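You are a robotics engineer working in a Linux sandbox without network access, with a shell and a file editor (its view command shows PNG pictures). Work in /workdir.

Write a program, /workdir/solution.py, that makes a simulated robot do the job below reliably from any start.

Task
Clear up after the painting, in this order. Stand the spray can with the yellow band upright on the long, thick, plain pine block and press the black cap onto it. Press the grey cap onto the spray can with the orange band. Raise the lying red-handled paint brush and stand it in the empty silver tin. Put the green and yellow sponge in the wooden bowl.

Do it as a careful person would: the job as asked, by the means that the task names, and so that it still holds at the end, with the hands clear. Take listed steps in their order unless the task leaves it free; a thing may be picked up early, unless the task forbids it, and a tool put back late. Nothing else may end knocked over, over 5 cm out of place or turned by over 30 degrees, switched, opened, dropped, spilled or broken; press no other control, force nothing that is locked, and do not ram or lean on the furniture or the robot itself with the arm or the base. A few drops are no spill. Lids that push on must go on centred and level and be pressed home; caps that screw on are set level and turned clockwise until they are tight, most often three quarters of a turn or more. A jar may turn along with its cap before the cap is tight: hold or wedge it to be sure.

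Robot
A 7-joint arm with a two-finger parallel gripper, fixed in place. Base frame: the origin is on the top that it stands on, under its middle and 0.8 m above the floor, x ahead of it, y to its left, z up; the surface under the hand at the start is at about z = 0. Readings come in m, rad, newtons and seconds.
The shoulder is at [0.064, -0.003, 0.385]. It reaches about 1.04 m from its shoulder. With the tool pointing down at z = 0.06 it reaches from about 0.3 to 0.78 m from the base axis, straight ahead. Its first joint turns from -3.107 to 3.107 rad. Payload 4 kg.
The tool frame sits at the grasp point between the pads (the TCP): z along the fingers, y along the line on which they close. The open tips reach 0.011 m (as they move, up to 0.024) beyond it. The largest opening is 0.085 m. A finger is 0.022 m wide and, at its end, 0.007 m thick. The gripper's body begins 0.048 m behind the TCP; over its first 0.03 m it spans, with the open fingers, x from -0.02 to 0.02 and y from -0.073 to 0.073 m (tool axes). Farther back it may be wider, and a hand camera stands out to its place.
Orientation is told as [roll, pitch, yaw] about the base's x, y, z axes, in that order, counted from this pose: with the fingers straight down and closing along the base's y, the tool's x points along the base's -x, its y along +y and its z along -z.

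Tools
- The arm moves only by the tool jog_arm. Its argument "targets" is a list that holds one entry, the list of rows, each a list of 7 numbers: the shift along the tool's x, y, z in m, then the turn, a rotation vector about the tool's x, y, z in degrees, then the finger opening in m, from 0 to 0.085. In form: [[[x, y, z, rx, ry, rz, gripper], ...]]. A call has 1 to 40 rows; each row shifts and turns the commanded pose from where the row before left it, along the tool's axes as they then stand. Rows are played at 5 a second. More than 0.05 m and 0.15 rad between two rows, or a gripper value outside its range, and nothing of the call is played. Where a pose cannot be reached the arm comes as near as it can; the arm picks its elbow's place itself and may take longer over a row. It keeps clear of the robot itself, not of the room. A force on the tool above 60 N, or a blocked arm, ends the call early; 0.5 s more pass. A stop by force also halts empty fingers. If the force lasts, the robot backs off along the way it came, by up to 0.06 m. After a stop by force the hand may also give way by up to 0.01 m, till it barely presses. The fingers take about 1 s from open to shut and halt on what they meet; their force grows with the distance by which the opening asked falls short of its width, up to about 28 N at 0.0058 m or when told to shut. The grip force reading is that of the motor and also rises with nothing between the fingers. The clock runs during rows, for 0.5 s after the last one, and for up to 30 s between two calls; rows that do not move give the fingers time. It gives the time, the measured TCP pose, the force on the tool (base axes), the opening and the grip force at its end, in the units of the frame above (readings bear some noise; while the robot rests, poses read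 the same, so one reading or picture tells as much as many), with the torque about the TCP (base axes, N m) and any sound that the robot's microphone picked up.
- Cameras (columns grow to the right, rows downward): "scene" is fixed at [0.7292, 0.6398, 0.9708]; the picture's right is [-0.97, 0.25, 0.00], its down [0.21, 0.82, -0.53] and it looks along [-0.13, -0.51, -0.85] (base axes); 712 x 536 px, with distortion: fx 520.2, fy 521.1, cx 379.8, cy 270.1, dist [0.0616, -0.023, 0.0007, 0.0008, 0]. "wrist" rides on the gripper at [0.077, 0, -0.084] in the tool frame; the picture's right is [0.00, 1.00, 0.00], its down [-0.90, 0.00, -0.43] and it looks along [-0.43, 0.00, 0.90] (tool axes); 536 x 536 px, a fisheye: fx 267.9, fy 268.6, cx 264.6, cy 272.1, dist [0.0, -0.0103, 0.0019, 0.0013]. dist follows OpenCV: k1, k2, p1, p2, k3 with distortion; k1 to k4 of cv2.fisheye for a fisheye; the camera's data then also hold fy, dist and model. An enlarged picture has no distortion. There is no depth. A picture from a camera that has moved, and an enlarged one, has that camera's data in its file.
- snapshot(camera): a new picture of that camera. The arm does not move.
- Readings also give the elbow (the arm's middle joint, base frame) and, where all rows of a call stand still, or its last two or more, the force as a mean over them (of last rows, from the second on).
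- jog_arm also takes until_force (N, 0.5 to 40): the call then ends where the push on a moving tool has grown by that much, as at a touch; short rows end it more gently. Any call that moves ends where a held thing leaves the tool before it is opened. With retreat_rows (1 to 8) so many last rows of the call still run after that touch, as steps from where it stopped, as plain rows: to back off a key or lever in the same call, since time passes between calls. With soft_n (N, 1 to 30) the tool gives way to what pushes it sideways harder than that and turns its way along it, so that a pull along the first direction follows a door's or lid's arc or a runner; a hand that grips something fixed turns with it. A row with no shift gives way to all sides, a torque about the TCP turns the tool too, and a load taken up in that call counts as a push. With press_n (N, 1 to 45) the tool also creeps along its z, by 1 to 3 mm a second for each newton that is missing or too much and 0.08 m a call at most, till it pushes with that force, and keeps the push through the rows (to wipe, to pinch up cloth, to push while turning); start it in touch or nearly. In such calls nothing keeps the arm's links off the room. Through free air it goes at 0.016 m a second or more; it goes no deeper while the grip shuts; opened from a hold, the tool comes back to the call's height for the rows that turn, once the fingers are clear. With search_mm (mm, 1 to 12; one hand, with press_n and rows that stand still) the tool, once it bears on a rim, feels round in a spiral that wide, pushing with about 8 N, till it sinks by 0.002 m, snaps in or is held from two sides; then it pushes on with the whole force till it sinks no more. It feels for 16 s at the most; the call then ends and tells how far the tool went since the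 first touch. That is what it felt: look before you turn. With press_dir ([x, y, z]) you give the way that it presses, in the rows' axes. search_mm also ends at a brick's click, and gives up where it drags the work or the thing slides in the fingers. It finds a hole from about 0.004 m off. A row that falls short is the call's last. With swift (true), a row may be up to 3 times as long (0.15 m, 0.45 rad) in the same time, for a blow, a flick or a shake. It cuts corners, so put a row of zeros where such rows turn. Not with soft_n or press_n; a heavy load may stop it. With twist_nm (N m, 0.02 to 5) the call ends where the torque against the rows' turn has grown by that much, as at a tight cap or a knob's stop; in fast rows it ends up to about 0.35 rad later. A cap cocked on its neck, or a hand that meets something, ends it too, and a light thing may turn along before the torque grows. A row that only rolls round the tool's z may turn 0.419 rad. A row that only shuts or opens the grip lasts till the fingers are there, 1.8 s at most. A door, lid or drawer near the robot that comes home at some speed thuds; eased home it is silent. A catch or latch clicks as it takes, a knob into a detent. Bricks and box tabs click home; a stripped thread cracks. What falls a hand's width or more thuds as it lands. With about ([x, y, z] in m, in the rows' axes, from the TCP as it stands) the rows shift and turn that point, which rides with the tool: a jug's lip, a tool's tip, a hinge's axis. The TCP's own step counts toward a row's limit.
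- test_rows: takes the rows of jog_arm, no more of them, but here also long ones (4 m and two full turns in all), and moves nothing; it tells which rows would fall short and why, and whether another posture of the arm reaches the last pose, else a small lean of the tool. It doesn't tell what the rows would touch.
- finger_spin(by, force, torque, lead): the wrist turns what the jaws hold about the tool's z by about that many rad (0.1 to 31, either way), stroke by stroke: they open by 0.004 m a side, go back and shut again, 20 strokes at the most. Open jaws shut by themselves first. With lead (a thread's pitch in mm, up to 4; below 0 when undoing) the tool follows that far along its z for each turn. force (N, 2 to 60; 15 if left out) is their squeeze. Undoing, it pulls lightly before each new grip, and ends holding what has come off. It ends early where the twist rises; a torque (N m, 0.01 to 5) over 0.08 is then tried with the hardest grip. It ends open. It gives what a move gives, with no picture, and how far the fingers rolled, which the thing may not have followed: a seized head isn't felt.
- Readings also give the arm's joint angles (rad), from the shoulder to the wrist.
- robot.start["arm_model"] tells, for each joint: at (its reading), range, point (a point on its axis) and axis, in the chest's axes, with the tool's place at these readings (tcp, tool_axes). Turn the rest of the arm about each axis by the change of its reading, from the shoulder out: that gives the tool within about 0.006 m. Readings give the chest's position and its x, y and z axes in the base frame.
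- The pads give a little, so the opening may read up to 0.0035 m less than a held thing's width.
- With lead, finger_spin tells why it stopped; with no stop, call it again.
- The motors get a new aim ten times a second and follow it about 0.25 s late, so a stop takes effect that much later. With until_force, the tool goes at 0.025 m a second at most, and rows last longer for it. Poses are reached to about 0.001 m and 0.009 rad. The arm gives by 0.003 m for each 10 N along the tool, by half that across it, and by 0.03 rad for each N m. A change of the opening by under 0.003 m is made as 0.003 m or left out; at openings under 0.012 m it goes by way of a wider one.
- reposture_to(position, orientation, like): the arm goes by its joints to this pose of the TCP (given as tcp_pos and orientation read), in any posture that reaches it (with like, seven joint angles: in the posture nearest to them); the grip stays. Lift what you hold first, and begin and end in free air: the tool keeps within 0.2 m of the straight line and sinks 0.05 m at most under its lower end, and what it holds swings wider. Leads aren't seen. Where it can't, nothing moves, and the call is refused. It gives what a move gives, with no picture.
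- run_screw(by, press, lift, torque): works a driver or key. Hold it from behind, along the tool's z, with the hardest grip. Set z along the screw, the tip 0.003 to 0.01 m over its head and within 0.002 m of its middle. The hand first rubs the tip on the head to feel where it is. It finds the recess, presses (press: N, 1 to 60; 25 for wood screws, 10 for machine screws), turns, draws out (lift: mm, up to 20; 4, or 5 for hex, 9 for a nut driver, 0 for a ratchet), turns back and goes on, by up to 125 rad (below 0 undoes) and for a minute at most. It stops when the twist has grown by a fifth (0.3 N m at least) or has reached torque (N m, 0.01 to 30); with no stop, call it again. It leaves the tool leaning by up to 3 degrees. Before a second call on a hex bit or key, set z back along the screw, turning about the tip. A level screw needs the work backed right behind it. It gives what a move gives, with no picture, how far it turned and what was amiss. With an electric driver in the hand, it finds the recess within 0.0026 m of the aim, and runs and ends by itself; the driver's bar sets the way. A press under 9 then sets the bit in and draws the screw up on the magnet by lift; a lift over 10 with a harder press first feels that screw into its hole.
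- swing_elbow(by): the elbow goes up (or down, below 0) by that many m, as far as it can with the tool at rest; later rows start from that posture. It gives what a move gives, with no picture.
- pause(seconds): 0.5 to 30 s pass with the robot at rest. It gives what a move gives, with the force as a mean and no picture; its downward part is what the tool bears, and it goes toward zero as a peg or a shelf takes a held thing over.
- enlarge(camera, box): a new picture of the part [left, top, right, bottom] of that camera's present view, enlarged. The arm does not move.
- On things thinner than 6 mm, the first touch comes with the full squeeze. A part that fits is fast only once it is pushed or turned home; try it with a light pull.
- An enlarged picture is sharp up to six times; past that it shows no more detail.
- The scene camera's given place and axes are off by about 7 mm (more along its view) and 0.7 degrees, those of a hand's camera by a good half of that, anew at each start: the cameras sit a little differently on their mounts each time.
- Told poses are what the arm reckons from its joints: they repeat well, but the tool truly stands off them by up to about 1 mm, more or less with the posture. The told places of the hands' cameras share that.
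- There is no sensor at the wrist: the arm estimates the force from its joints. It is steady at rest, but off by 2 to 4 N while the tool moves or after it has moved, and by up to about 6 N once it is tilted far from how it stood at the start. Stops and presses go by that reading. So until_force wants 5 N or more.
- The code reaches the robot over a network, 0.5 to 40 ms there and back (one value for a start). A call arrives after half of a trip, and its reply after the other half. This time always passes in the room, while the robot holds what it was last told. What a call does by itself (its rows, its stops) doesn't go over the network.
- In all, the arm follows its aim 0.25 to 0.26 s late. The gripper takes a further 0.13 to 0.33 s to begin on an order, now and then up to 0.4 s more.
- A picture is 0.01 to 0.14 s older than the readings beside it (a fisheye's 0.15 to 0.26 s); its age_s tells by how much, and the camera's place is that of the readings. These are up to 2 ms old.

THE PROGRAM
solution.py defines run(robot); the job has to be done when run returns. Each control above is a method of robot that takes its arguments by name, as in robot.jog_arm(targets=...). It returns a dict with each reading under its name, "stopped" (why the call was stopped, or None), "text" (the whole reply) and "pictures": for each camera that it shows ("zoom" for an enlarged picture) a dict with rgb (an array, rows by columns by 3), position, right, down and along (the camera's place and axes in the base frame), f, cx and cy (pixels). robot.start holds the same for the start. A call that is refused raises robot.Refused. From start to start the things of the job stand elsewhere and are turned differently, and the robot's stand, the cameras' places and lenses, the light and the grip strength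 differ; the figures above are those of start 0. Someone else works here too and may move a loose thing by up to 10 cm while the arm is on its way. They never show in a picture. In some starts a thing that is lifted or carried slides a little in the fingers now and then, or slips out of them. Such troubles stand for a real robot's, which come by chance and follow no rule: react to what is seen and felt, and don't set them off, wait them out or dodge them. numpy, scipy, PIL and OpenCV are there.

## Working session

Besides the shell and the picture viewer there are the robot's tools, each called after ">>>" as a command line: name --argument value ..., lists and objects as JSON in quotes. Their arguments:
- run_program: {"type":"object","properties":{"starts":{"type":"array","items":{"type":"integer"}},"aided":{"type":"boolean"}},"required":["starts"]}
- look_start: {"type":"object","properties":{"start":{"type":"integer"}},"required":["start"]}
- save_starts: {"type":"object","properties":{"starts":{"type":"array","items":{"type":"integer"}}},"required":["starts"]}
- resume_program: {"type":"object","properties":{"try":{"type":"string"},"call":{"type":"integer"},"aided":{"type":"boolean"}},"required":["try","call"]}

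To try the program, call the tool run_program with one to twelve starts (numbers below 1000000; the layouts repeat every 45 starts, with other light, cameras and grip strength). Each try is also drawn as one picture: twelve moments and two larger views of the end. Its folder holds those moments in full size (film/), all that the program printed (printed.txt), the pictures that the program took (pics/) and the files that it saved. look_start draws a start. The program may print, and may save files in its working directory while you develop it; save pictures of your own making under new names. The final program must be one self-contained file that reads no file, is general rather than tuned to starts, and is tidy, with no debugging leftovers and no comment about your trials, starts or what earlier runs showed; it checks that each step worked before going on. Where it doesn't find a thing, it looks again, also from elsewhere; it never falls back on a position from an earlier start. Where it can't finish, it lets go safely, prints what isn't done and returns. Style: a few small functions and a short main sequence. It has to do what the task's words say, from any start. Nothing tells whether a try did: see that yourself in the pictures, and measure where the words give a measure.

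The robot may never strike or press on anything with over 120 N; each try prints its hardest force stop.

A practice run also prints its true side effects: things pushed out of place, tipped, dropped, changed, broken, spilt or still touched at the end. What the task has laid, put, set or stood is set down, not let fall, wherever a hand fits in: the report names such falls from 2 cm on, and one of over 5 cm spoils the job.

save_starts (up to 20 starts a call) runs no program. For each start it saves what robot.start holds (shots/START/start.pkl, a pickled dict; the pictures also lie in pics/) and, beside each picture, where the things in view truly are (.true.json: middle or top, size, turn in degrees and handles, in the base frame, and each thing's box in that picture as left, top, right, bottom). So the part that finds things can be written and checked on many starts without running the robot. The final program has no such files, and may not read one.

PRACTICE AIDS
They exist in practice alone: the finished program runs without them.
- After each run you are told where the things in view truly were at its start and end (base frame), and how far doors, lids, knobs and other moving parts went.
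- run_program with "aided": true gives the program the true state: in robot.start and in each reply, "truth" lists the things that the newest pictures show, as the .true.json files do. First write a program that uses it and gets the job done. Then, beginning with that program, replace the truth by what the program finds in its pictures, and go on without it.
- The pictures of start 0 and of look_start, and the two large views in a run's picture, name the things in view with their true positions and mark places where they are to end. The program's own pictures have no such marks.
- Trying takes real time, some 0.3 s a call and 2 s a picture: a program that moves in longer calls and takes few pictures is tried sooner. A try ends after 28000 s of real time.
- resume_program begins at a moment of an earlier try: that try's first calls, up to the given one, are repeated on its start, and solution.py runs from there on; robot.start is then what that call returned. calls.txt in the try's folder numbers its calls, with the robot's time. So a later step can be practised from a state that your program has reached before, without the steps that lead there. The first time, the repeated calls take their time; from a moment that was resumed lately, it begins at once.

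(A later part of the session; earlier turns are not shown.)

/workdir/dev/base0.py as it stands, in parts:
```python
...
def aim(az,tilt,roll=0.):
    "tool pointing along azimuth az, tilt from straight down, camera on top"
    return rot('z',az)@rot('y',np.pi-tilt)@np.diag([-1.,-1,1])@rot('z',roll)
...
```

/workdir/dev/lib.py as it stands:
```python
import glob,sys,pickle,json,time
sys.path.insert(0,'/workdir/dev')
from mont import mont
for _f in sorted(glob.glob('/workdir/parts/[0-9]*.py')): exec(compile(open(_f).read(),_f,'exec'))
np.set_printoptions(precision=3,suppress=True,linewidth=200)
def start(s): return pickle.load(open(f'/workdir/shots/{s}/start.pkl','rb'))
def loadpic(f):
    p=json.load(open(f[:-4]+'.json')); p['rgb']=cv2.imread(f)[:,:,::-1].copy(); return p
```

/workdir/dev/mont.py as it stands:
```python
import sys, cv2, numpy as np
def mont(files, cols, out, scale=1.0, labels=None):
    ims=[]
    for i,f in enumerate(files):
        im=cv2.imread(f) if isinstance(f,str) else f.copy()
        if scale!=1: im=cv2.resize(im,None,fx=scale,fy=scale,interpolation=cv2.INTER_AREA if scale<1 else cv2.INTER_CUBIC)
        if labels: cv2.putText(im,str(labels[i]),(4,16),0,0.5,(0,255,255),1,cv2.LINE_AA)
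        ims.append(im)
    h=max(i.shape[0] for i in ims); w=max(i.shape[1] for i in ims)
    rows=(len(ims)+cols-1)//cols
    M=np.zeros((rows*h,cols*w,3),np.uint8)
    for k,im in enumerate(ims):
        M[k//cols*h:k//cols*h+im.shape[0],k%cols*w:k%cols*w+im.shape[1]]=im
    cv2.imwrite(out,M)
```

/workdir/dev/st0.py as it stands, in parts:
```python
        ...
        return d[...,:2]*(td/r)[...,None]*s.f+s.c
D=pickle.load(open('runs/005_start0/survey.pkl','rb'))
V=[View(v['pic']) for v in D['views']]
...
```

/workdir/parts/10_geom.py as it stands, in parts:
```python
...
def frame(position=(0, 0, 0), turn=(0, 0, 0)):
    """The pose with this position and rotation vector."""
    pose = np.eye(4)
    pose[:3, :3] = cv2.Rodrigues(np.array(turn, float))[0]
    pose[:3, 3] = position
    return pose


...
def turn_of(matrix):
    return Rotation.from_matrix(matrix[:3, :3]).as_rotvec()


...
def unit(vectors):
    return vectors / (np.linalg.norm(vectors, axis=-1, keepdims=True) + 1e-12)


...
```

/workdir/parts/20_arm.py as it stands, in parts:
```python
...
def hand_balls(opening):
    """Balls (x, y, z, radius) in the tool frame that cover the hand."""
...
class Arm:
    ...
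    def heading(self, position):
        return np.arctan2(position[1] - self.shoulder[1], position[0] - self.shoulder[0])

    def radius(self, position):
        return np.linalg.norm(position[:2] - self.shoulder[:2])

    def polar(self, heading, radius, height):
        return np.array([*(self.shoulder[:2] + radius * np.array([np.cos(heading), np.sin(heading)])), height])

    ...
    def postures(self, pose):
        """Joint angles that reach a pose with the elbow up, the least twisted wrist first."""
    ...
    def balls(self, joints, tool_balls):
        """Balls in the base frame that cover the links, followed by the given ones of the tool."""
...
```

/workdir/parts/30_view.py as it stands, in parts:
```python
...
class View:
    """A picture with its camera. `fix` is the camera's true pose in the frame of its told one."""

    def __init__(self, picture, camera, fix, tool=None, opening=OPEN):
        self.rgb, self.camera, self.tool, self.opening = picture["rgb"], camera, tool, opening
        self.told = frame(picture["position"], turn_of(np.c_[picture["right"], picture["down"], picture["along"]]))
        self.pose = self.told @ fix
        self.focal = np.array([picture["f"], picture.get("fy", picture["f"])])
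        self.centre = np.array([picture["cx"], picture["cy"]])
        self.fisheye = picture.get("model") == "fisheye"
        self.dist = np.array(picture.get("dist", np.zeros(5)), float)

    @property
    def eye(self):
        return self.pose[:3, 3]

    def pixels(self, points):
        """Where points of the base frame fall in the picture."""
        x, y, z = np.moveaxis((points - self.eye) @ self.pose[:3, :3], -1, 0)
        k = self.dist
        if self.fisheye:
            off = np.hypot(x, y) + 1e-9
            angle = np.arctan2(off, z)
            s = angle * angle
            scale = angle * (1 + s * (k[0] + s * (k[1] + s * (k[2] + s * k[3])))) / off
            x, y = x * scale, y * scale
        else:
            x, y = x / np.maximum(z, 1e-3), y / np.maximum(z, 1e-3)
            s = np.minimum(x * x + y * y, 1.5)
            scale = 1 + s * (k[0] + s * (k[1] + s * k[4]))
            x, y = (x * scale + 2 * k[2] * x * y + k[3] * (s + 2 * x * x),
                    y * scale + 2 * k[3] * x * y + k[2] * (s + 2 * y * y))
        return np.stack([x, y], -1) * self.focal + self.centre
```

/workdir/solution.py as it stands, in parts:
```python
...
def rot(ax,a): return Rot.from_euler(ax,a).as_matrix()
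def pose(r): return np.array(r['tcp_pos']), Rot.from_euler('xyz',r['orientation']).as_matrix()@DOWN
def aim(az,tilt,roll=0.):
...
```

View /workdir/view/a.png

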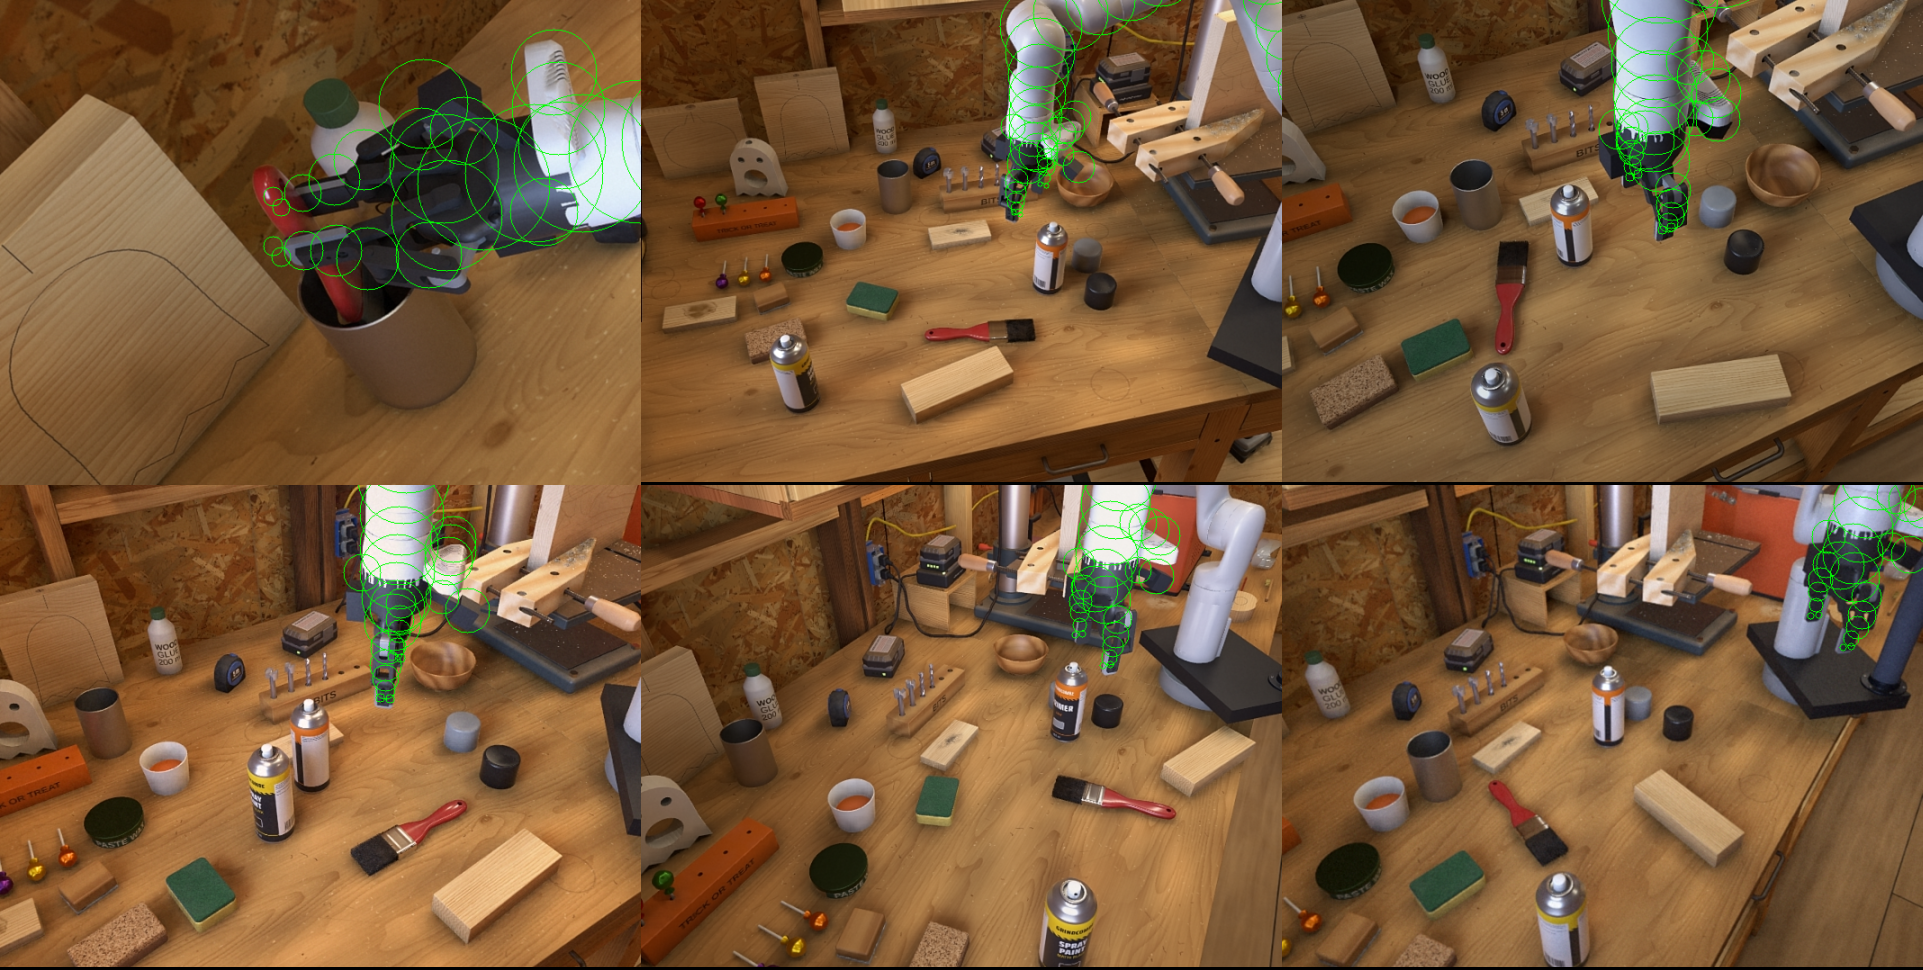

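```bash
cd /workdir; cat > dev/t2.py <<'E'
from lib import *
for s in range(0,60):
    d=start(s);a=Arm(d);sc=d['pictures']['scene'];c=sc['position']-sc['along']*sc['position'][2]/sc['along'][2]
    az0=a.heading(c);off=np.pi/2 if s%45==22 else np.pi/4
    T=[t for cam in('scene','wrist') for t in json.load(open(f'shots/{s}/pics/000_{cam}.true.json'))['things'] if t['name'][:4] in('blac','gray','pine','brus','spon') or t['name'] in('wooden candy bowl','paint brush')]
    az=[a.heading(t['centre'])-az0 for t in T]
    q0=np.array(d['joint angles']);q1=a.postures(aim(a.polar(az0,.45,.47),az0,0.5))[0]
    B=np.array([a.balls(q,hand_balls(OPEN)) for q in np.linspace(q0,q1,30)])
    u=B[...,0]*np.cos(off)-B[...,1]*np.sin(off);v=B[...,0]*np.sin(off)+B[...,1]*np.cos(off)
    hi=B[...,2]+B[...,3]>0.5
    if s%2==0 or abs(q0[2])>1: print(s,q0.round(1),f'az0 {np.degrees(az0+off):.0f} r{a.radius(c):.2f} start {np.degrees(a.heading(d["tcp_pos"])+off):.0f} things {np.degrees(min(az)):.0f}..{np.degrees(max(az)):.0f} minz {(B[...,2]-B[...,3]).min():.2f} maxu {(u+B[...,3])[hi].max():.2f} (start {(u+B[...,3])[0][hi[0]].max():.2f}) minv {(v-B[...,3]).min():.2f} ({(v-B[...,3])[0].min():.2f})')
E
python3 dev/t2.py
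```

```text
0 [ 1.   0.3 -0.1  1.6  0.   1.2  2.1] az0 52 r0.52 start 104 things -27..40 minz 0.36 maxu 0.37 (start 0.09) minv -0.03 (0.03)
1 [ 2.2 -0.7  1.5  1.6  0.7  1.6  2.4] az0 53 r0.58 start 47 things -21..46 minz 0.40 maxu 0.38 (start 0.38) minv -0.16 (-0.05)
2 [ 1.   0.5  0.   1.4 -0.   1.3  2.1] az0 57 r0.58 start 102 things -48..38 minz 0.35 maxu 0.34 (start 0.08) minv -0.03 (0.06)
4 [ 2.2 -0.7  1.4  1.8  0.7  1.6  2.3] az0 58 r0.49 start 48 things -37..36 minz 0.39 maxu 0.38 (start 0.38) minv -0.17 (-0.07)
6 [ 0.7  0.5 -0.1  1.4  0.1  1.2  2.3] az0 49 r0.51 start 93 things -31..42 minz 0.34 maxu 0.39 (start 0.12) minv -0.03 (0.06)
8 [ 0.3  0.3  0.9  1.6 -0.3  1.4 -2.5] az0 52 r0.40 start 24 things -24..47 minz 0.39 maxu 0.49 (start 0.49) minv -0.03 (0.03)
10 [ 1.1  0.4 -0.1  1.7  0.   1.1  1.9] az0 91 r0.41 start 113 things -59..6 minz 0.32 maxu 0.11 (start 0.08) minv -0.03 (0.05)
12 [-0.4  0.4 -0.8  1.7  0.3  1.2  2.6] az0 64 r0.53 start 58 things -25..31 minz 0.36 maxu 0.32 (start 0.32) minv -0.03 (0.01)
13 [-0.8  0.7 -1.6  1.5  0.7  1.7  2.3] az0 52 r0.46 start 50 things -45..47 minz 0.36 maxu 0.38 (start 0.38) minv -0.03 (-0.03)
14 [-0.5  0.6 -1.   1.4  0.5  1.4  2.6] az0 56 r0.45 start 51 things -40..49 minz 0.36 maxu 0.40 (start 0.40) minv -0.03 (0.01)
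15 [-0.6  0.4 -1.1  1.5  0.4  1.4  2.7] az0 63 r0.50 start 51 things -40..34 minz 0.40 maxu 0.35 (start 0.35) minv -0.03 (-0.01)
16 [-0.3  0.3 -0.8  1.8  0.3  1.2  2.5] az0 68 r0.55 start 65 things -45..30 minz 0.34 maxu 0.27 (start 0.26) minv -0.03 (0.01)
17 [-0.7  0.4 -1.1  1.6  0.4  1.4  2.7] az0 59 r0.55 start 49 things -25..32 minz 0.38 maxu 0.37 (start 0.37) minv -0.03 (-0.02)
18 [ 1.1  0.3 -0.1  1.4  0.   1.4  2. ] az0 81 r0.44 start 111 things -68..8 minz 0.41 maxu 0.18 (start 0.09) minv -0.03 (0.04)
20 [ 0.3  0.6 -0.4  1.4  0.2  1.2  2.4] az0 57 r0.63 start 78 things -31..36 minz 0.31 maxu 0.34 (start 0.22) minv -0.03 (0.06)
22 [ 0.3  0.6  0.9  1.5 -0.5  1.3 -2.5] az0 56 r0.51 start 78 things -38..38 minz 0.33 maxu 0.32 (start 0.16) minv -0.01 (0.09)
24 [ 0.3  0.5 -0.4  1.4  0.2  1.3  2.4] az0 75 r0.44 start 76 things -53..20 minz 0.35 maxu 0.22 (start 0.22) minv -0.03 (0.05)
25 [-0.7  0.5 -1.1  1.6  0.4  1.3  2.7] az0 71 r0.58 start 47 things -34..31 minz 0.37 maxu 0.38 (start 0.38) minv -0.03 (-0.02)
26 [ 1.1  0.4 -0.1  1.7  0.   1.1  2. ] az0 69 r0.50 start 111 things -56..28 minz 0.31 maxu 0.27 (start 0.08) minv -0.03 (0.04)
28 [ 0.9  0.3 -0.1  1.6  0.   1.3  2.2] az0 52 r0.54 start 99 things -16..32 minz 0.38 maxu 0.37 (start 0.10) minv -0.03 (0.04)
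30 [ 0.8  0.7  1.5  1.6 -0.7  1.5 -2.4] az0 53 r0.53 start 43 things -35..43 minz 0.33 maxu 0.44 (start 0.41) minv -0.03 (0.09)
31 [-0.5  0.6 -1.2  1.4  0.6  1.5  2.5] az0 54 r0.45 start 53 things -17..53 minz 0.37 maxu 0.38 (start 0.38) minv -0.03 (0.01)
32 [ 0.5  0.3  1.   1.7 -0.3  1.3 -2.6] az0 59 r0.60 start 30 things -32..36 minz 0.37 maxu 0.45 (start 0.45) minv -0.03 (0.04)
34 [ 0.4  0.5  1.   1.7 -0.4  1.3 -2.4] az0 62 r0.65 start 28 things -49..33 minz 0.34 maxu 0.48 (start 0.48) minv -0.03 (0.06)
36 [-0.1  0.3 -0.7  1.6  0.2  1.2  2.4] az0 53 r0.48 start 71 things -31..49 minz 0.36 maxu 0.36 (start 0.23) minv -0.03 (0.02)
37 [-0.6  0.4 -1.1  1.6  0.4  1.4  2.6] az0 59 r0.59 start 54 things -29..34 minz 0.37 maxu 0.34 (start 0.34) minv -0.03 (-0.00)
38 [ 0.5  0.4  0.9  1.5 -0.3  1.4 -2.7] az0 67 r0.60 start 35 things -29..28 minz 0.40 maxu 0.46 (start 0.46) minv -0.03 (0.05)
40 [ 1.   0.3 -0.   1.5  0.   1.4  2.1] az0 58 r0.52 start 102 things -30..44 minz 0.41 maxu 0.33 (start 0.09) minv -0.03 (0.03)
42 [ 0.3  0.4 -0.4  1.4  0.2  1.3  2.4] az0 59 r0.57 start 79 things -21..39 minz 0.37 maxu 0.33 (start 0.19) minv -0.03 (0.05)
44 [ 0.4  0.5  0.8  1.5 -0.4  1.3 -2.7] az0 77 r0.54 start 38 things -62..23 minz 0.35 maxu 0.48 (start 0.48) minv -0.03 (0.06)
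46 [-0.   0.6 -0.7  1.4  0.4  1.3  2.4] az0 60 r0.53 start 68 things -28..38 minz 0.34 maxu 0.32 (start 0.29) minv -0.03 (0.04)
47 [-0.7  0.4 -1.2  1.6  0.4  1.4  2.6] az0 60 r0.47 start 55 things -51..35 minz 0.38 maxu 0.32 (start 0.32) minv -0.03 (-0.02)
48 [ 1.2  0.4 -0.1  1.5  0.1  1.2  1.8] az0 72 r0.42 start 117 things -31..32 minz 0.33 maxu 0.24 (start 0.08) minv -0.03 (0.05)
50 [ 1.1  0.4 -0.2  1.7  0.1  1.1  1.9] az0 56 r0.43 start 115 things -17..50 minz 0.31 maxu 0.34 (start 0.08) minv -0.03 (0.05)
52 [ 0.9  0.2 -0.   1.5  0.   1.4  2.2] az0 56 r0.50 start 99 things -38..41 minz 0.42 maxu 0.35 (start 0.10) minv -0.03 (0.03)
54 [-0.4  0.6 -1.   1.4  0.5  1.3  2.5] az0 72 r0.43 start 56 things -51..19 minz 0.33 maxu 0.37 (start 0.37) minv -0.03 (0.02)
55 [-0.6  0.4 -1.2  1.5  0.4  1.5  2.5] az0 68 r0.43 start 58 things -36..29 minz 0.39 maxu 0.32 (start 0.32) minv -0.03 (-0.00)
56 [ 0.4  0.5  0.8  1.4 -0.4  1.4 -2.8] az0 66 r0.46 start 42 things -40..37 minz 0.37 maxu 0.46 (start 0.46) minv -0.03 (0.06)
58 [-0.5  0.5 -0.9  1.5  0.4  1.3  2.7] az0 74 r0.47 start 51 things -66..26 minz 0.36 maxu 0.38 (start 0.38) minv -0.03 (0.01)
```

```bash
cd /workdir; python3 - <<'E'
import re
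s=open('parts/30_view.py').read()
s=s.replace('''    """A picture with its camera. `fix` is the camera's true pose in the frame of its told one."""

    def __init__(self, picture, camera, fix, tool=None, opening=OPEN):
        self.rgb, self.camera, self.tool, self.opening = picture["rgb"], camera, tool, opening
''','''    """A picture with its camera. `fix` is the camera's true pose in the frame of its told one."""

    def __init__(self, picture, camera, fix, hidden_by=()):
        self.rgb, self.camera = picture["rgb"], camera
''')
s=s.replace('''float)

    @property''','''float)
        self.mask = self.unhidden(hidden_by)

    @property''')
s+='''    def unhidden(self, balls):
        """Mask of the pixels that show the room: inside the lens's circle and not behind these balls."""
        mask = np.zeros(self.rgb.shape[:2], np.uint8)
        mask[2:-2, 2:-2] = 1
        if self.fisheye:
            rows, columns = np.indices(mask.shape)
            mask[np.hypot(columns - self.centre[0], rows - self.centre[1]) > 1.05 * self.focal[0]] = 0
        around = np.linspace(0, 2 * np.pi, 24)[:, None]
        for ball in balls:
            way, distance = unit(ball[:3] - self.eye), np.linalg.norm(ball[:3] - self.eye)
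            if distance > 1.2 * ball[3] and way @ self.pose[:3, 2] > 0.3:
                side = unit(np.cross(way, self.pose[:3, 1]))
                ring = np.cos(around) * side + np.sin(around) * np.cross(way, side)
                rim = self.pixels(self.eye + way + np.tan(np.arcsin(ball[3] / distance)) * ring)
                cv2.fillPoly(mask, [np.clip(rim, -5000, 5000).astype(np.int32)], 0)
        return mask

    def sample(self, image, points, smooth=True):
        """An image of this view, read where the points fall; 0 outside it."""
        pixels = self.pixels(points).astype(np.float32)
        return read(image, pixels, smooth)


def read(image, pixels, smooth=True):
    """An image's values at an array of (column, row) places."""
    flat = np.asarray(pixels, np.float32).reshape(-1, 2)
    padded = np.vstack([flat, np.zeros((-len(flat) % 512, 2), np.float32)]).reshape(-1, 512, 2)
    values = cv2.remap(image, padded, None, cv2.INTER_LINEAR if smooth else cv2.INTER_NEAREST)
    return values.reshape(-1, *image.shape[2:])[:len(flat)].reshape(*pixels.shape[:-1], *image.shape[2:])


def grain(rgb, width):
    """The fine texture of a picture, freed of its brightness."""
    light = np.log(cv2.cvtColor(rgb, cv2.COLOR_RGB2GRAY).astype(np.float32) + 10)
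    return light - cv2.GaussianBlur(light, (0, 0), width)


def nearness(view, other, rays):
    """Inverse distance along rays of a view, by stereo with another; NaN where the two don't match."""
    step, span = 1 / 270, 112
    base, length = unit(other.eye - view.eye), np.linalg.norm(other.eye - view.eye)
    side = unit(np.cross(view.pose[:3, 2], base))
    ahead = np.cross(base, side)
    along, around = np.arange(-1.1 - span * step, 1.1, step), np.arange(-1.1, 1.1, step)[:, None, None]
    grid = np.sin(along)[:, None] * base + np.cos(along)[:, None] * (np.cos(around) * ahead + np.sin(around) * side)
    pair = [np.clip(128 + 350 * v.sample(grain(v.rgb, 4) * v.mask, v.eye + grid), 0, 255).astype(np.uint8)
            for v in (view, other)]
    matcher = cv2.StereoSGBM_create(0, span, 5, P1=200, P2=1600, disp12MaxDiff=1, uniquenessRatio=10,
                                    speckleWindowSize=60, speckleRange=1, mode=cv2.STEREO_SGBM_MODE_HH)
    angle = np.arcsin(rays @ base)
    where = np.stack([angle - along[0], np.arctan2(rays @ side, rays @ ahead) + 1.1], -1) / step
    parallax = read(matcher.compute(*pair).astype(np.float32), where, False) * step / 16
    inverse = np.sin(parallax) / (length * np.cos(angle - parallax))
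    good = (parallax > 6 * step) & (other.sample(other.mask, view.eye + rays / (inverse[..., None] + 1e-6), False) > 0)
    return np.where(good, inverse, np.nan)


def surface(view, first, second):
    """The surface points of a view on which two stereo pairs agree."""
    x, y = np.meshgrid(*[np.arange(-1.04, 1.04, 1 / 200)] * 2)
    angle = np.hypot(x, y)
    rays = np.stack([x * np.sinc(angle / np.pi), y * np.sinc(angle / np.pi), np.cos(angle)], -1) @ view.pose[:3, :3].T
    a, b = nearness(view, first, rays), nearness(view, second, rays)
    good = (np.abs(a - b) < 0.05 + 0.015 * a) & (view.sample(view.mask, view.eye + rays, False) > 0)
    labels, _ = ndimage.label(good)
    good &= np.bincount(labels.ravel())[labels] >= 12
    return view.eye + rays[good] * 2 / (a + b)[good, None]


'''
s=s.replace('''* self.focal + self.centre


    def unhidden''','''* self.focal + self.centre

    def unhidden''')
open('parts/30_view.py','w').write(s)
E
cat > dev/collect.py <<'E'
import pickle
class Rig:
    def __init__(s,robot):
        s.robot=robot;s.r=robot.start;s.arm=Arm(robot.start);s.pts=np.array([[5.,5,5]]);s.tree=cKDTree(s.pts)
    def q(s): return np.array(s.r['joint angles'])
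    def pose(s): return frame(s.r['tcp_pos'],turn_of(Rotation.from_euler('xyz',s.r['orientation']).as_matrix()@np.diag([-1,1,-1])))
    def clear(s,path):
        B=np.concatenate([s.arm.balls(q,hand_balls(OPEN)) for q in path]);return (s.tree.query(B[:,:3],k=4)[0][:,-1]-B[:,3]).min()
    def go(s,T,q):
        s.r=s.robot.reposture_to(position=T[:3,3].tolist(),orientation=Rotation.from_matrix(T[:3,:3]@np.diag([-1,1,-1])).as_euler('xyz').tolist(),like=q.tolist())
    def shift(s,d):
        s.r=s.robot.jog_arm(targets=[[[*(np.array(d)/3).tolist(),0,0,0,OPEN]]*3+[[0,0,0,0,0,0,OPEN]]*2])
    def shot(s,cam='wrist'):
        v=s.robot.snapshot(camera=cam);return dict(pic=v['pictures'][cam],q=s.q(),tool=s.pose(),truth=v.get('truth'),cam=cam)
    def view(s,d): return View(d['pic'],d['cam'],np.eye(4),s.arm.balls(d['q'],hand_balls(OPEN)))
def run(robot):
    g=Rig(robot);a=g.arm;sc=robot.start['pictures']['scene'];az0=a.heading(sc['position']-sc['along']*sc['position'][2]/sc['along'][2])
    out=[];scenes=[]
    ST=[(0,.45,.47,0,1.15),(0,.42,.45,-1.1,1.1),(-.3,.42,.4,-.5,.4),(-.6,.42,.4,0,.5),(-.35,.66,.3,0,.95),(0,.7,.3,0,.9),(.35,.7,.3,0,.8),(.7,.66,.3,0,.7),(.6,.38,.4,0,.25),(.15,.4,.4,0,.25)]
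    for da,r,z,yaw,tilt in ST:
        T=aim(a.polar(az0+da,r,z),az0+da+yaw,tilt);q=a.postures(T)[0]
        c=g.clear(np.linspace(g.q(),q,20))
        if c<0.035: print('skip',da,r,round(c,3));continue
        g.go(T,q);g.r=robot.pause(seconds=0.5);tri=[g.shot()]
        if len(out) in(0,1,6): scenes.append(g.shot('scene'))
        u=np.array([-.9,0,-.43])*.045
        g.shift(u+[0,.045,0]);tri.append(g.shot());g.shift([0,-.09,0]);tri.append(g.shot())
        P=surface(*map(g.view,tri));P=P[(np.linalg.norm(P-g.view(tri[0]).eye,axis=1)<0.8)&(P[:,2]>0.05)]
        g.pts=np.vstack([g.pts,P]);g.tree=cKDTree(g.pts);out.append(tri)
        print('at',da,r,round(c,3),len(P),g.r['time'],g.r['stopped'],np.round(g.q(),2))
    pickle.dump(dict(tri=out,scenes=scenes,start=robot.start),open('survey.pkl','wb'))
E
cat parts/[0-3]*.py dev/collect.py > solution.py
```

```text
(no output)
```

>>> run_program --starts '[1,10,22]' --aided true

```text
start 1: the program ran to its end; ended at 68 s after 59 calls; force stops 0; side effects: none; picture: runs/012_start1/film.png
truly, at the start (base frame, m): black spray paint can middle [0.735, 0.584, 0.089], turned 130.0 degrees; pine offcut middle [0.326, 0.357, 0.019], turned 7.0 degrees; gray primer spray can middle [0.438, 0.028, 0.089], turned -160.0 degrees; paint brush middle [0.523, 0.226, 0.008], turned -59.0 degrees; brush tin middle [1.013, 0.047, 0.055], turned -117.0 degrees; sponge middle [0.723, 0.405, 0.016]; wooden candy bowl middle [0.495, -0.099, 0.031], turned -135.0 degrees; rear clamp handle middle [0.458, -0.3, 0.24], turned to -0.0 degrees (shut -288.0, open 3600.0); front clamp handle middle [0.169, -0.166, 0.24], turned to -0.0 degrees (shut -288.0, open 3600.0); handscrew jaw middle [0.235, -0.252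, 0.236], slid to -0.0 (shut -0.004, open 0.05); wooden handscrew clamp middle [0.297, -0.319, 0.236], turned -135.0 degrees; lid middle [0.368, -0.028, 0.026], turned -135.0 degrees; wood shavings middle [0.216, -0.275, 0.264], turned -131.0 degrees; wood shavings middle [0.232, -0.291, 0.265], turned -129.0 degrees; wood shavings middle [0.306, -0.338, 0.264], turned -128.0 degrees; lid middle [0.297, 0.057, 0.026], turned -135.0 degrees
truly, at the end (base frame, m): black spray paint can middle [0.735, 0.584, 0.089], turned 130.0 degrees; pine offcut middle [0.326, 0.357, 0.019], turned 7.0 degrees; gray primer spray can middle [0.438, 0.028, 0.089], turned -160.0 degrees; paint brush middle [0.523, 0.226, 0.008], turned -59.0 degrees; brush tin middle [1.013, 0.047, 0.055], turned -117.0 degrees; sponge middle [0.723, 0.405, 0.016]; wooden candy bowl middle [0.495, -0.099, 0.031], turned -135.0 degrees; lid middle [0.297, 0.057, 0.026], turned -135.0 degrees; front clamp handle middle [0.169, -0.166, 0.24], turned to -0.0 degrees (shut -288.0, open 3600.0); lid middle [0.368, -0.028, 0.026], turned -135.0 degrees
truly, parts that move: rear clamp handle turns from -288 (shut) to 3600 (open) degrees: -0 at the start, -0 to -0 on the way, -0 at the end; front clamp handle turns from -288 (shut) to 3600 (open) degrees: -0 at the start, -0 to -0 on the way, -0 at the end; handscrew jaw slides from -4 (shut) to 50 (open) mm: -0 at the start, -0 to -0 on the way, -0 at the end; paint cupboard door turns from 0 (shut) to 110 (open) degrees: 0 at the start, 0 to 0 on the way, 0 at the end; shop light switch turns from -25 (shut) to 25 (open) degrees: 25 at the start, 25 to 25 on the way, 25 at the end
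at 0 0.45 inf 9153 11.5 None [-0.52 -0.2  -0.45  2.53  0.57 -0.43 -0.52]
at 0 0.42 0.176 21904 22.4 None [ 0.87  0.47 -0.02  1.78  1.04  1.48 -2.29]
at -0.3 0.42 0.072 16349 32.0 None [ 0.15  0.07 -0.07  1.89  0.38  0.96 -1.06]
skip -0.6 0.42 0.012
skip -0.35 0.66 0.027
at 0 0.7 0.088 18843 40.8 None [ 0.3   0.61  0.09  1.93 -0.13 -0.29  0.03]
at 0.35 0.7 0.148 6425 47.2 None [ 0.67  0.58  0.12  1.85 -0.18 -0.08  0.07]
at 0.7 0.66 0.243 1937 53.3 None [ 1.05  0.5   0.15  1.88 -0.04  0.07 -0.06]
at 0.6 0.38 0.283 1430 61.4 None [ 0.82 -0.09 -0.07  1.96  0.04  1.02 -0.18]
at 0.15 0.4 0.223 2940 68.2 None [ 0.34 -0.04 -0.09  1.92  0.04  1.01 -0.16]

start 10: the program crashed; ended at 11 s after 9 calls; force stops 0; side effects: none; picture: runs/012_start10/film.png
truly, at the start (base frame, m): black spray paint can middle [0.554, 0.642, 0.089], turned 106.0 degrees; pine offcut middle [0.375, 0.359, 0.019], turned 92.0 degrees; gray primer spray can middle [0.613, -0.001, 0.089], turned 120.0 degrees; paint brush middle [0.501, 0.457, 0.008], turned -51.0 degrees; brush tin middle [0.707, 0.221, 0.055], turned -127.0 degrees; sponge middle [0.653, 0.52, 0.016]; wooden candy bowl middle [0.444, -0.089, 0.031], turned 48.0 degrees; lid middle [0.403, 0.163, 0.026], turned -135.0 degrees
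truly, at the end (base frame, m): black spray paint can middle [0.554, 0.642, 0.089], turned 106.0 degrees; pine offcut middle [0.375, 0.359, 0.019], turned 92.0 degrees; gray primer spray can middle [0.613, -0.001, 0.089], turned 120.0 degrees; paint brush middle [0.501, 0.457, 0.008], turned -51.0 degrees; brush tin middle [0.707, 0.221, 0.055], turned -127.0 degrees; sponge middle [0.653, 0.52, 0.016]; wooden candy bowl middle [0.444, -0.089, 0.031], turned 48.0 degrees
truly, parts that move: front clamp handle turns from -288 (shut) to 3600 (open) degrees: -0 at the start, -0 to -0 on the way, -0 at the end
at 0 0.45 inf 1059 10.8 None [-0.05 -0.29 -0.93  2.5   0.13 -0.34 -0.35]
Traceback (most recent call last):
  File "solution.py", line 304, in run
    g.go(T,q);g.r=robot.pause(seconds=0.5);tri=[g.shot()]
    ~~~~^^^^^
  File "solution.py", line 290, in go
    s.r=s.robot.reposture_to(position=T[:3,3].tolist(),orientation=Rotation.from_matrix(T[:3,:3]@np.diag([-1,1,-1])).as_euler('xyz').tolist(),like=q.tolist())
        ~~~~~~~~~~~~~~~~~~~~^^^^^^^^^^^^^^^^^^^^^^^^^^^^^^^^^^^^^^^^^^^^^^^^^^^^^^^^^^^^^^^^^^^^^^^^^^^^^^^^^^^^^^^^^^^^^^^^^^^^^^^^^^^^^^^^^^^^^^^^^^^^^^^^^^
Refused: it found no way there; nothing moved

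start 22: the program crashed; ended at 0 s after 1 calls; force stops 0; side effects: none; picture: runs/012_start22/film.png
truly, at the start (base frame, m): black spray paint can middle [0.774, -0.054, 0.089], turned 20.0 degrees; pine offcut middle [0.467, 0.033, 0.019], turned -16.0 degrees; gray primer spray can middle [0.567, -0.308, 0.089], turned -30.0 degrees; paint brush middle [0.703, -0.272, 0.008], turned -113.0 degrees; brush tin middle [0.692, -0.466, 0.055], turned -13.0 degrees; sponge middle [0.84, -0.214, 0.016]; wooden candy bowl middle [0.152, -0.283, 0.031], turned -96.0 degrees; lid middle [0.3, -0.17, 0.026], turned 180.0 degrees; lid middle [0.29, -0.28, 0.026], turned 180.0 degrees
truly, at the end (base frame, m): black spray paint can middle [0.774, -0.054, 0.089], turned 20.0 degrees; pine offcut middle [0.467, 0.033, 0.019], turned -16.0 degrees; gray primer spray can middle [0.567, -0.308, 0.089], turned -30.0 degrees; paint brush middle [0.703, -0.272, 0.008], turned -113.0 degrees; brush tin middle [0.692, -0.466, 0.055], turned -13.0 degrees; sponge middle [0.84, -0.214, 0.016]; wooden candy bowl middle [0.152, -0.283, 0.031], turned -96.0 degrees; lid middle [0.3, -0.17, 0.026], turned 180.0 degrees; lid middle [0.29, -0.28, 0.026], turned 180.0 degrees
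Traceback (most recent call last):
  File "solution.py", line 304, in run
    g.go(T,q);g.r=robot.pause(seconds=0.5);tri=[g.shot()]
    ~~~~^^^^^
  File "solution.py", line 290, in go
    s.r=s.robot.reposture_to(position=T[:3,3].tolist(),orientation=Rotation.from_matrix(T[:3,:3]@np.diag([-1,1,-1])).as_euler('xyz').tolist(),like=q.tolist())
        ~~~~~~~~~~~~~~~~~~~~^^^^^^^^^^^^^^^^^^^^^^^^^^^^^^^^^^^^^^^^^^^^^^^^^^^^^^^^^^^^^^^^^^^^^^^^^^^^^^^^^^^^^^^^^^^^^^^^^^^^^^^^^^^^^^^^^^^^^^^^^^^^^^^^^^
Refused: it found no way there; nothing moved
```

```bash
cd /workdir && ls && ls runs parts dev && cat parts/00_head.py parts/10_geom.py parts/20_arm.py
```

```text
dev
parts
pics
runs
shots
solution.py
start0
view
dev:
base0.py
collect.py
k0.py
k1.py
lib.py
mont.py
pics.py
st0.py
t1.py
t2.py

parts:
00_head.py
10_geom.py
20_arm.py
30_view.py

runs:
004_start0
005_start0
006_start0
007_start0
008_start0
009_start0
010_start0
011_start0
012_start1
012_start10
012_start22
"""Clear up after the painting: cap both spray cans, stand the brush in the tin, put the sponge in the bowl.

The hand camera surveys the bench first. That calibrates both cameras, maps the obstacles in stereo and
finds the things by their shapes and colours. Each move is checked against the map before it is played,
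each thing is looked at again as the hand closes in, and each step is checked before the next begins.
Poses are 4 x 4 matrices in the base frame; lengths are in m, angles in rad.
"""
import itertools
from dataclasses import dataclass, replace

import cv2
import numpy as np
from scipy import ndimage
from scipy.optimize import least_squares
from scipy.spatial import cKDTree
from scipy.spatial.transform import Rotation

UP = np.array([0.0, 0.0, 1.0])
OPEN = 0.085


class Trouble(Exception):
    """A step went wrong; it may be tried again."""


# ---------------------------------------------------------------- poses

def frame(position=(0, 0, 0), turn=(0, 0, 0)):
    """The pose with this position and rotation vector."""
    pose = np.eye(4)
    pose[:3, :3] = cv2.Rodrigues(np.array(turn, float))[0]
    pose[:3, 3] = position
    return pose


def carry(pose, points):
    return np.asarray(points) @ pose[:3, :3].T + pose[:3, 3]


def shifted(pose, shift):
    return frame(shift) @ pose


def turn_of(matrix):
    return Rotation.from_matrix(matrix[:3, :3]).as_rotvec()


def gap(a, b):
    """Distance and angle between two poses."""
    return np.linalg.norm(a[:3, 3] - b[:3, 3]), np.linalg.norm(turn_of(a[:3, :3].T @ b[:3, :3]))


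def between(a, b, share):
    pose = a @ frame(turn=share * turn_of(a[:3, :3].T @ b[:3, :3]))
    pose[:3, 3] = a[:3, 3] + share * (b[:3, 3] - a[:3, 3])
    return pose


def aim(position, heading, tilt):
    """Tool pose that leans from straight down towards a heading, with the hand camera on that side."""
    return frame(position, heading * UP) @ frame(turn=(0, -tilt, 0)) @ frame(turn=(np.pi, 0, 0))


def unit(vectors):
    return vectors / (np.linalg.norm(vectors, axis=-1, keepdims=True) + 1e-12)


def wrap(angle):
    return (angle + np.pi) % (2 * np.pi) - np.pi


# ---------------------------------------------------------------- the arm's geometry

HAND = np.array([[0, 0.018, -0.082, 0.034], [0, -0.018, -0.082, 0.034], [0, 0, -0.105, 0.041], [0, 0, -0.135, 0.043],
                 [0, 0, -0.165, 0.043], [0, 0, -0.2, 0.045], [0, 0, -0.235, 0.047], [0, 0, -0.27, 0.052],
                 [0.082, 0, -0.097, 0.026], [0.052, 0, -0.11, 0.02], [-0.04, 0, -0.13, 0.022],
                 [0.055, 0.028, -0.165, 0.026], [0.055, 0, -0.165, 0.028], [0.055, -0.028, -0.165, 0.026]])


def tip_reach(opening):
    """How far the finger tips reach beyond the TCP."""
    return 0.024 - 0.013 * (opening / OPEN) ** 2.5


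def hand_balls(opening):
    """Balls (x, y, z, radius) in the tool frame that cover the hand."""
    y, tip = opening / 2, tip_reach(opening)
    finger = np.array([[0.006, y + 0.004, tip - 0.006, 0.006], [-0.006, y + 0.004, tip - 0.006, 0.006],
                       [0, y + 0.007, tip - 0.021, 0.012], [0, y + 0.012, tip - 0.04, 0.016],
                       [0, 0.6 * y + 0.029, tip - 0.058, 0.019], [0, 0.3 * y + 0.04, -0.07, 0.02]])
    return np.vstack([finger, finger * [1, -1, 1, 1], HAND])


class Arm:
    """Forward and inverse kinematics from the robot's own arm model."""

    def __init__(self, start):
        model, chest = start["arm_model"], np.array(start["chest position"])
        self.at, self.limits = np.array(model["at"]), np.array(model["range"])
        self.points, self.axes = np.array(model["point"]) + chest, unit(np.array(model["axis"]))
        self.tool = frame(np.array(model["tcp"]) + chest, turn_of(np.array(model["tool_axes"]).T))
        tool, points, _ = self.forward(np.zeros(7))
        self.shoulder = np.array([*points[0, :2], points[1, 2]])
        self.lengths = np.diff([points[1, 2], points[3, 2], points[5, 2], tool[2, 3]])
        self.upright = tool[:3, :3]

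    def forward(self, joints):
        """Tool pose, and a point and the direction of each joint's axis."""
        moved, points, axes = np.eye(4), [], []
        for point, axis, angle in zip(self.points, self.axes, joints - self.at):
            points.append(carry(moved, point))
            axes.append(moved[:3, :3] @ axis)
            step = frame(turn=axis * angle)
            step[:3, 3] = point - step[:3, :3] @ point
            moved = moved @ step
        return moved @ self.tool, np.array(points), np.array(axes)

    def heading(self, position):
        return np.arctan2(position[1] - self.shoulder[1], position[0] - self.shoulder[0])

    def radius(self, position):
        return np.linalg.norm(position[:2] - self.shoulder[:2])

    def polar(self, heading, radius, height):
        return np.array([*(self.shoulder[:2] + radius * np.array([np.cos(heading), np.sin(heading)])), height])

    def within(self, joints, margin=0.04):
        return bool(np.all((joints > self.limits[:, 0] + margin) & (joints < self.limits[:, 1] - margin)))

    def postures(self, pose):
        """Joint angles that reach a pose with the elbow up, the least twisted wrist first."""
        upper, fore, hand = self.lengths
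        wrist = pose[:3, 3] - hand * pose[:3, 2] - self.shoulder
        cosine = (wrist @ wrist - upper ** 2 - fore ** 2) / (2 * upper * fore)
        if abs(cosine) > 0.98:
            return []
        elbow, base = np.arccos(cosine), np.arctan2(wrist[1], wrist[0])
        lean = np.arctan2(np.hypot(*wrist[:2]), wrist[2]) - np.arctan2(fore * np.sin(elbow), upper + fore * cosine)
        forearm = frame(turn=base * UP) @ frame(turn=(0, lean + elbow, 0))
        rest = forearm[:3, :3].T @ pose[:3, :3] @ self.upright.T
        twist = np.arctan2(rest[1, 2], rest[0, 2])
        roll = np.arctan2(rest[1, 0] - rest[0, 1], rest[0, 0] + rest[1, 1]) - twist
        bend = np.arccos(np.clip(rest[2, 2], -1, 1))
        both = [np.array([base, lean, 0, elbow, wrap(flip - twist), bend * np.cos(flip), wrap(flip - roll)])
                for flip in (0, np.pi)]
        return sorted((q for q in both if self.within(q, 0.08)), key=lambda q: abs(q[4]) + 0.5 * abs(q[6]))

    def follow(self, joints, goal):
        """The postures that the arm passes on a straight jog to a pose; None if it would fall short."""
        begin = self.forward(joints)[0]
        distance, angle = gap(begin, goal)
        path = []
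        for share in np.linspace(0, 1, int(max(distance / 0.012, angle / 0.06)) + 2)[1:]:
            wanted = between(begin, goal, share)
            for _ in range(8):
                tool, points, axes = self.forward(joints)
                error = np.r_[wanted[:3, 3] - tool[:3, 3], turn_of(wanted[:3, :3] @ tool[:3, :3].T)]
                if np.abs(error).max() < 5e-4:
                    break
                jacobian = np.r_[np.cross(axes, tool[:3, 3] - points).T, axes.T]
                joints = joints + jacobian.T @ np.linalg.solve(jacobian @ jacobian.T + 1e-4 * np.eye(6), error)
            if np.abs(error).max() > 2e-3 or not self.within(joints, 0.01):
                return None
            path.append(joints)
        return path

    def balls(self, joints, tool_balls):
        """Balls in the base frame that cover the links, followed by the given ones of the tool."""
        tool, points, _ = self.forward(joints)
        links = np.vstack([np.linspace(points[1], points[3], 9)[3:], np.linspace(points[3], points[5], 8)[1:]])
        radii = [0.052] * 4 + [0.06, 0.066, 0.06] + [0.05] * 4 + [0.054, 0.06]
        return np.vstack([np.c_[links, radii], np.c_[carry(tool, tool_balls[:, :3]), tool_balls[:, 3]]])
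```

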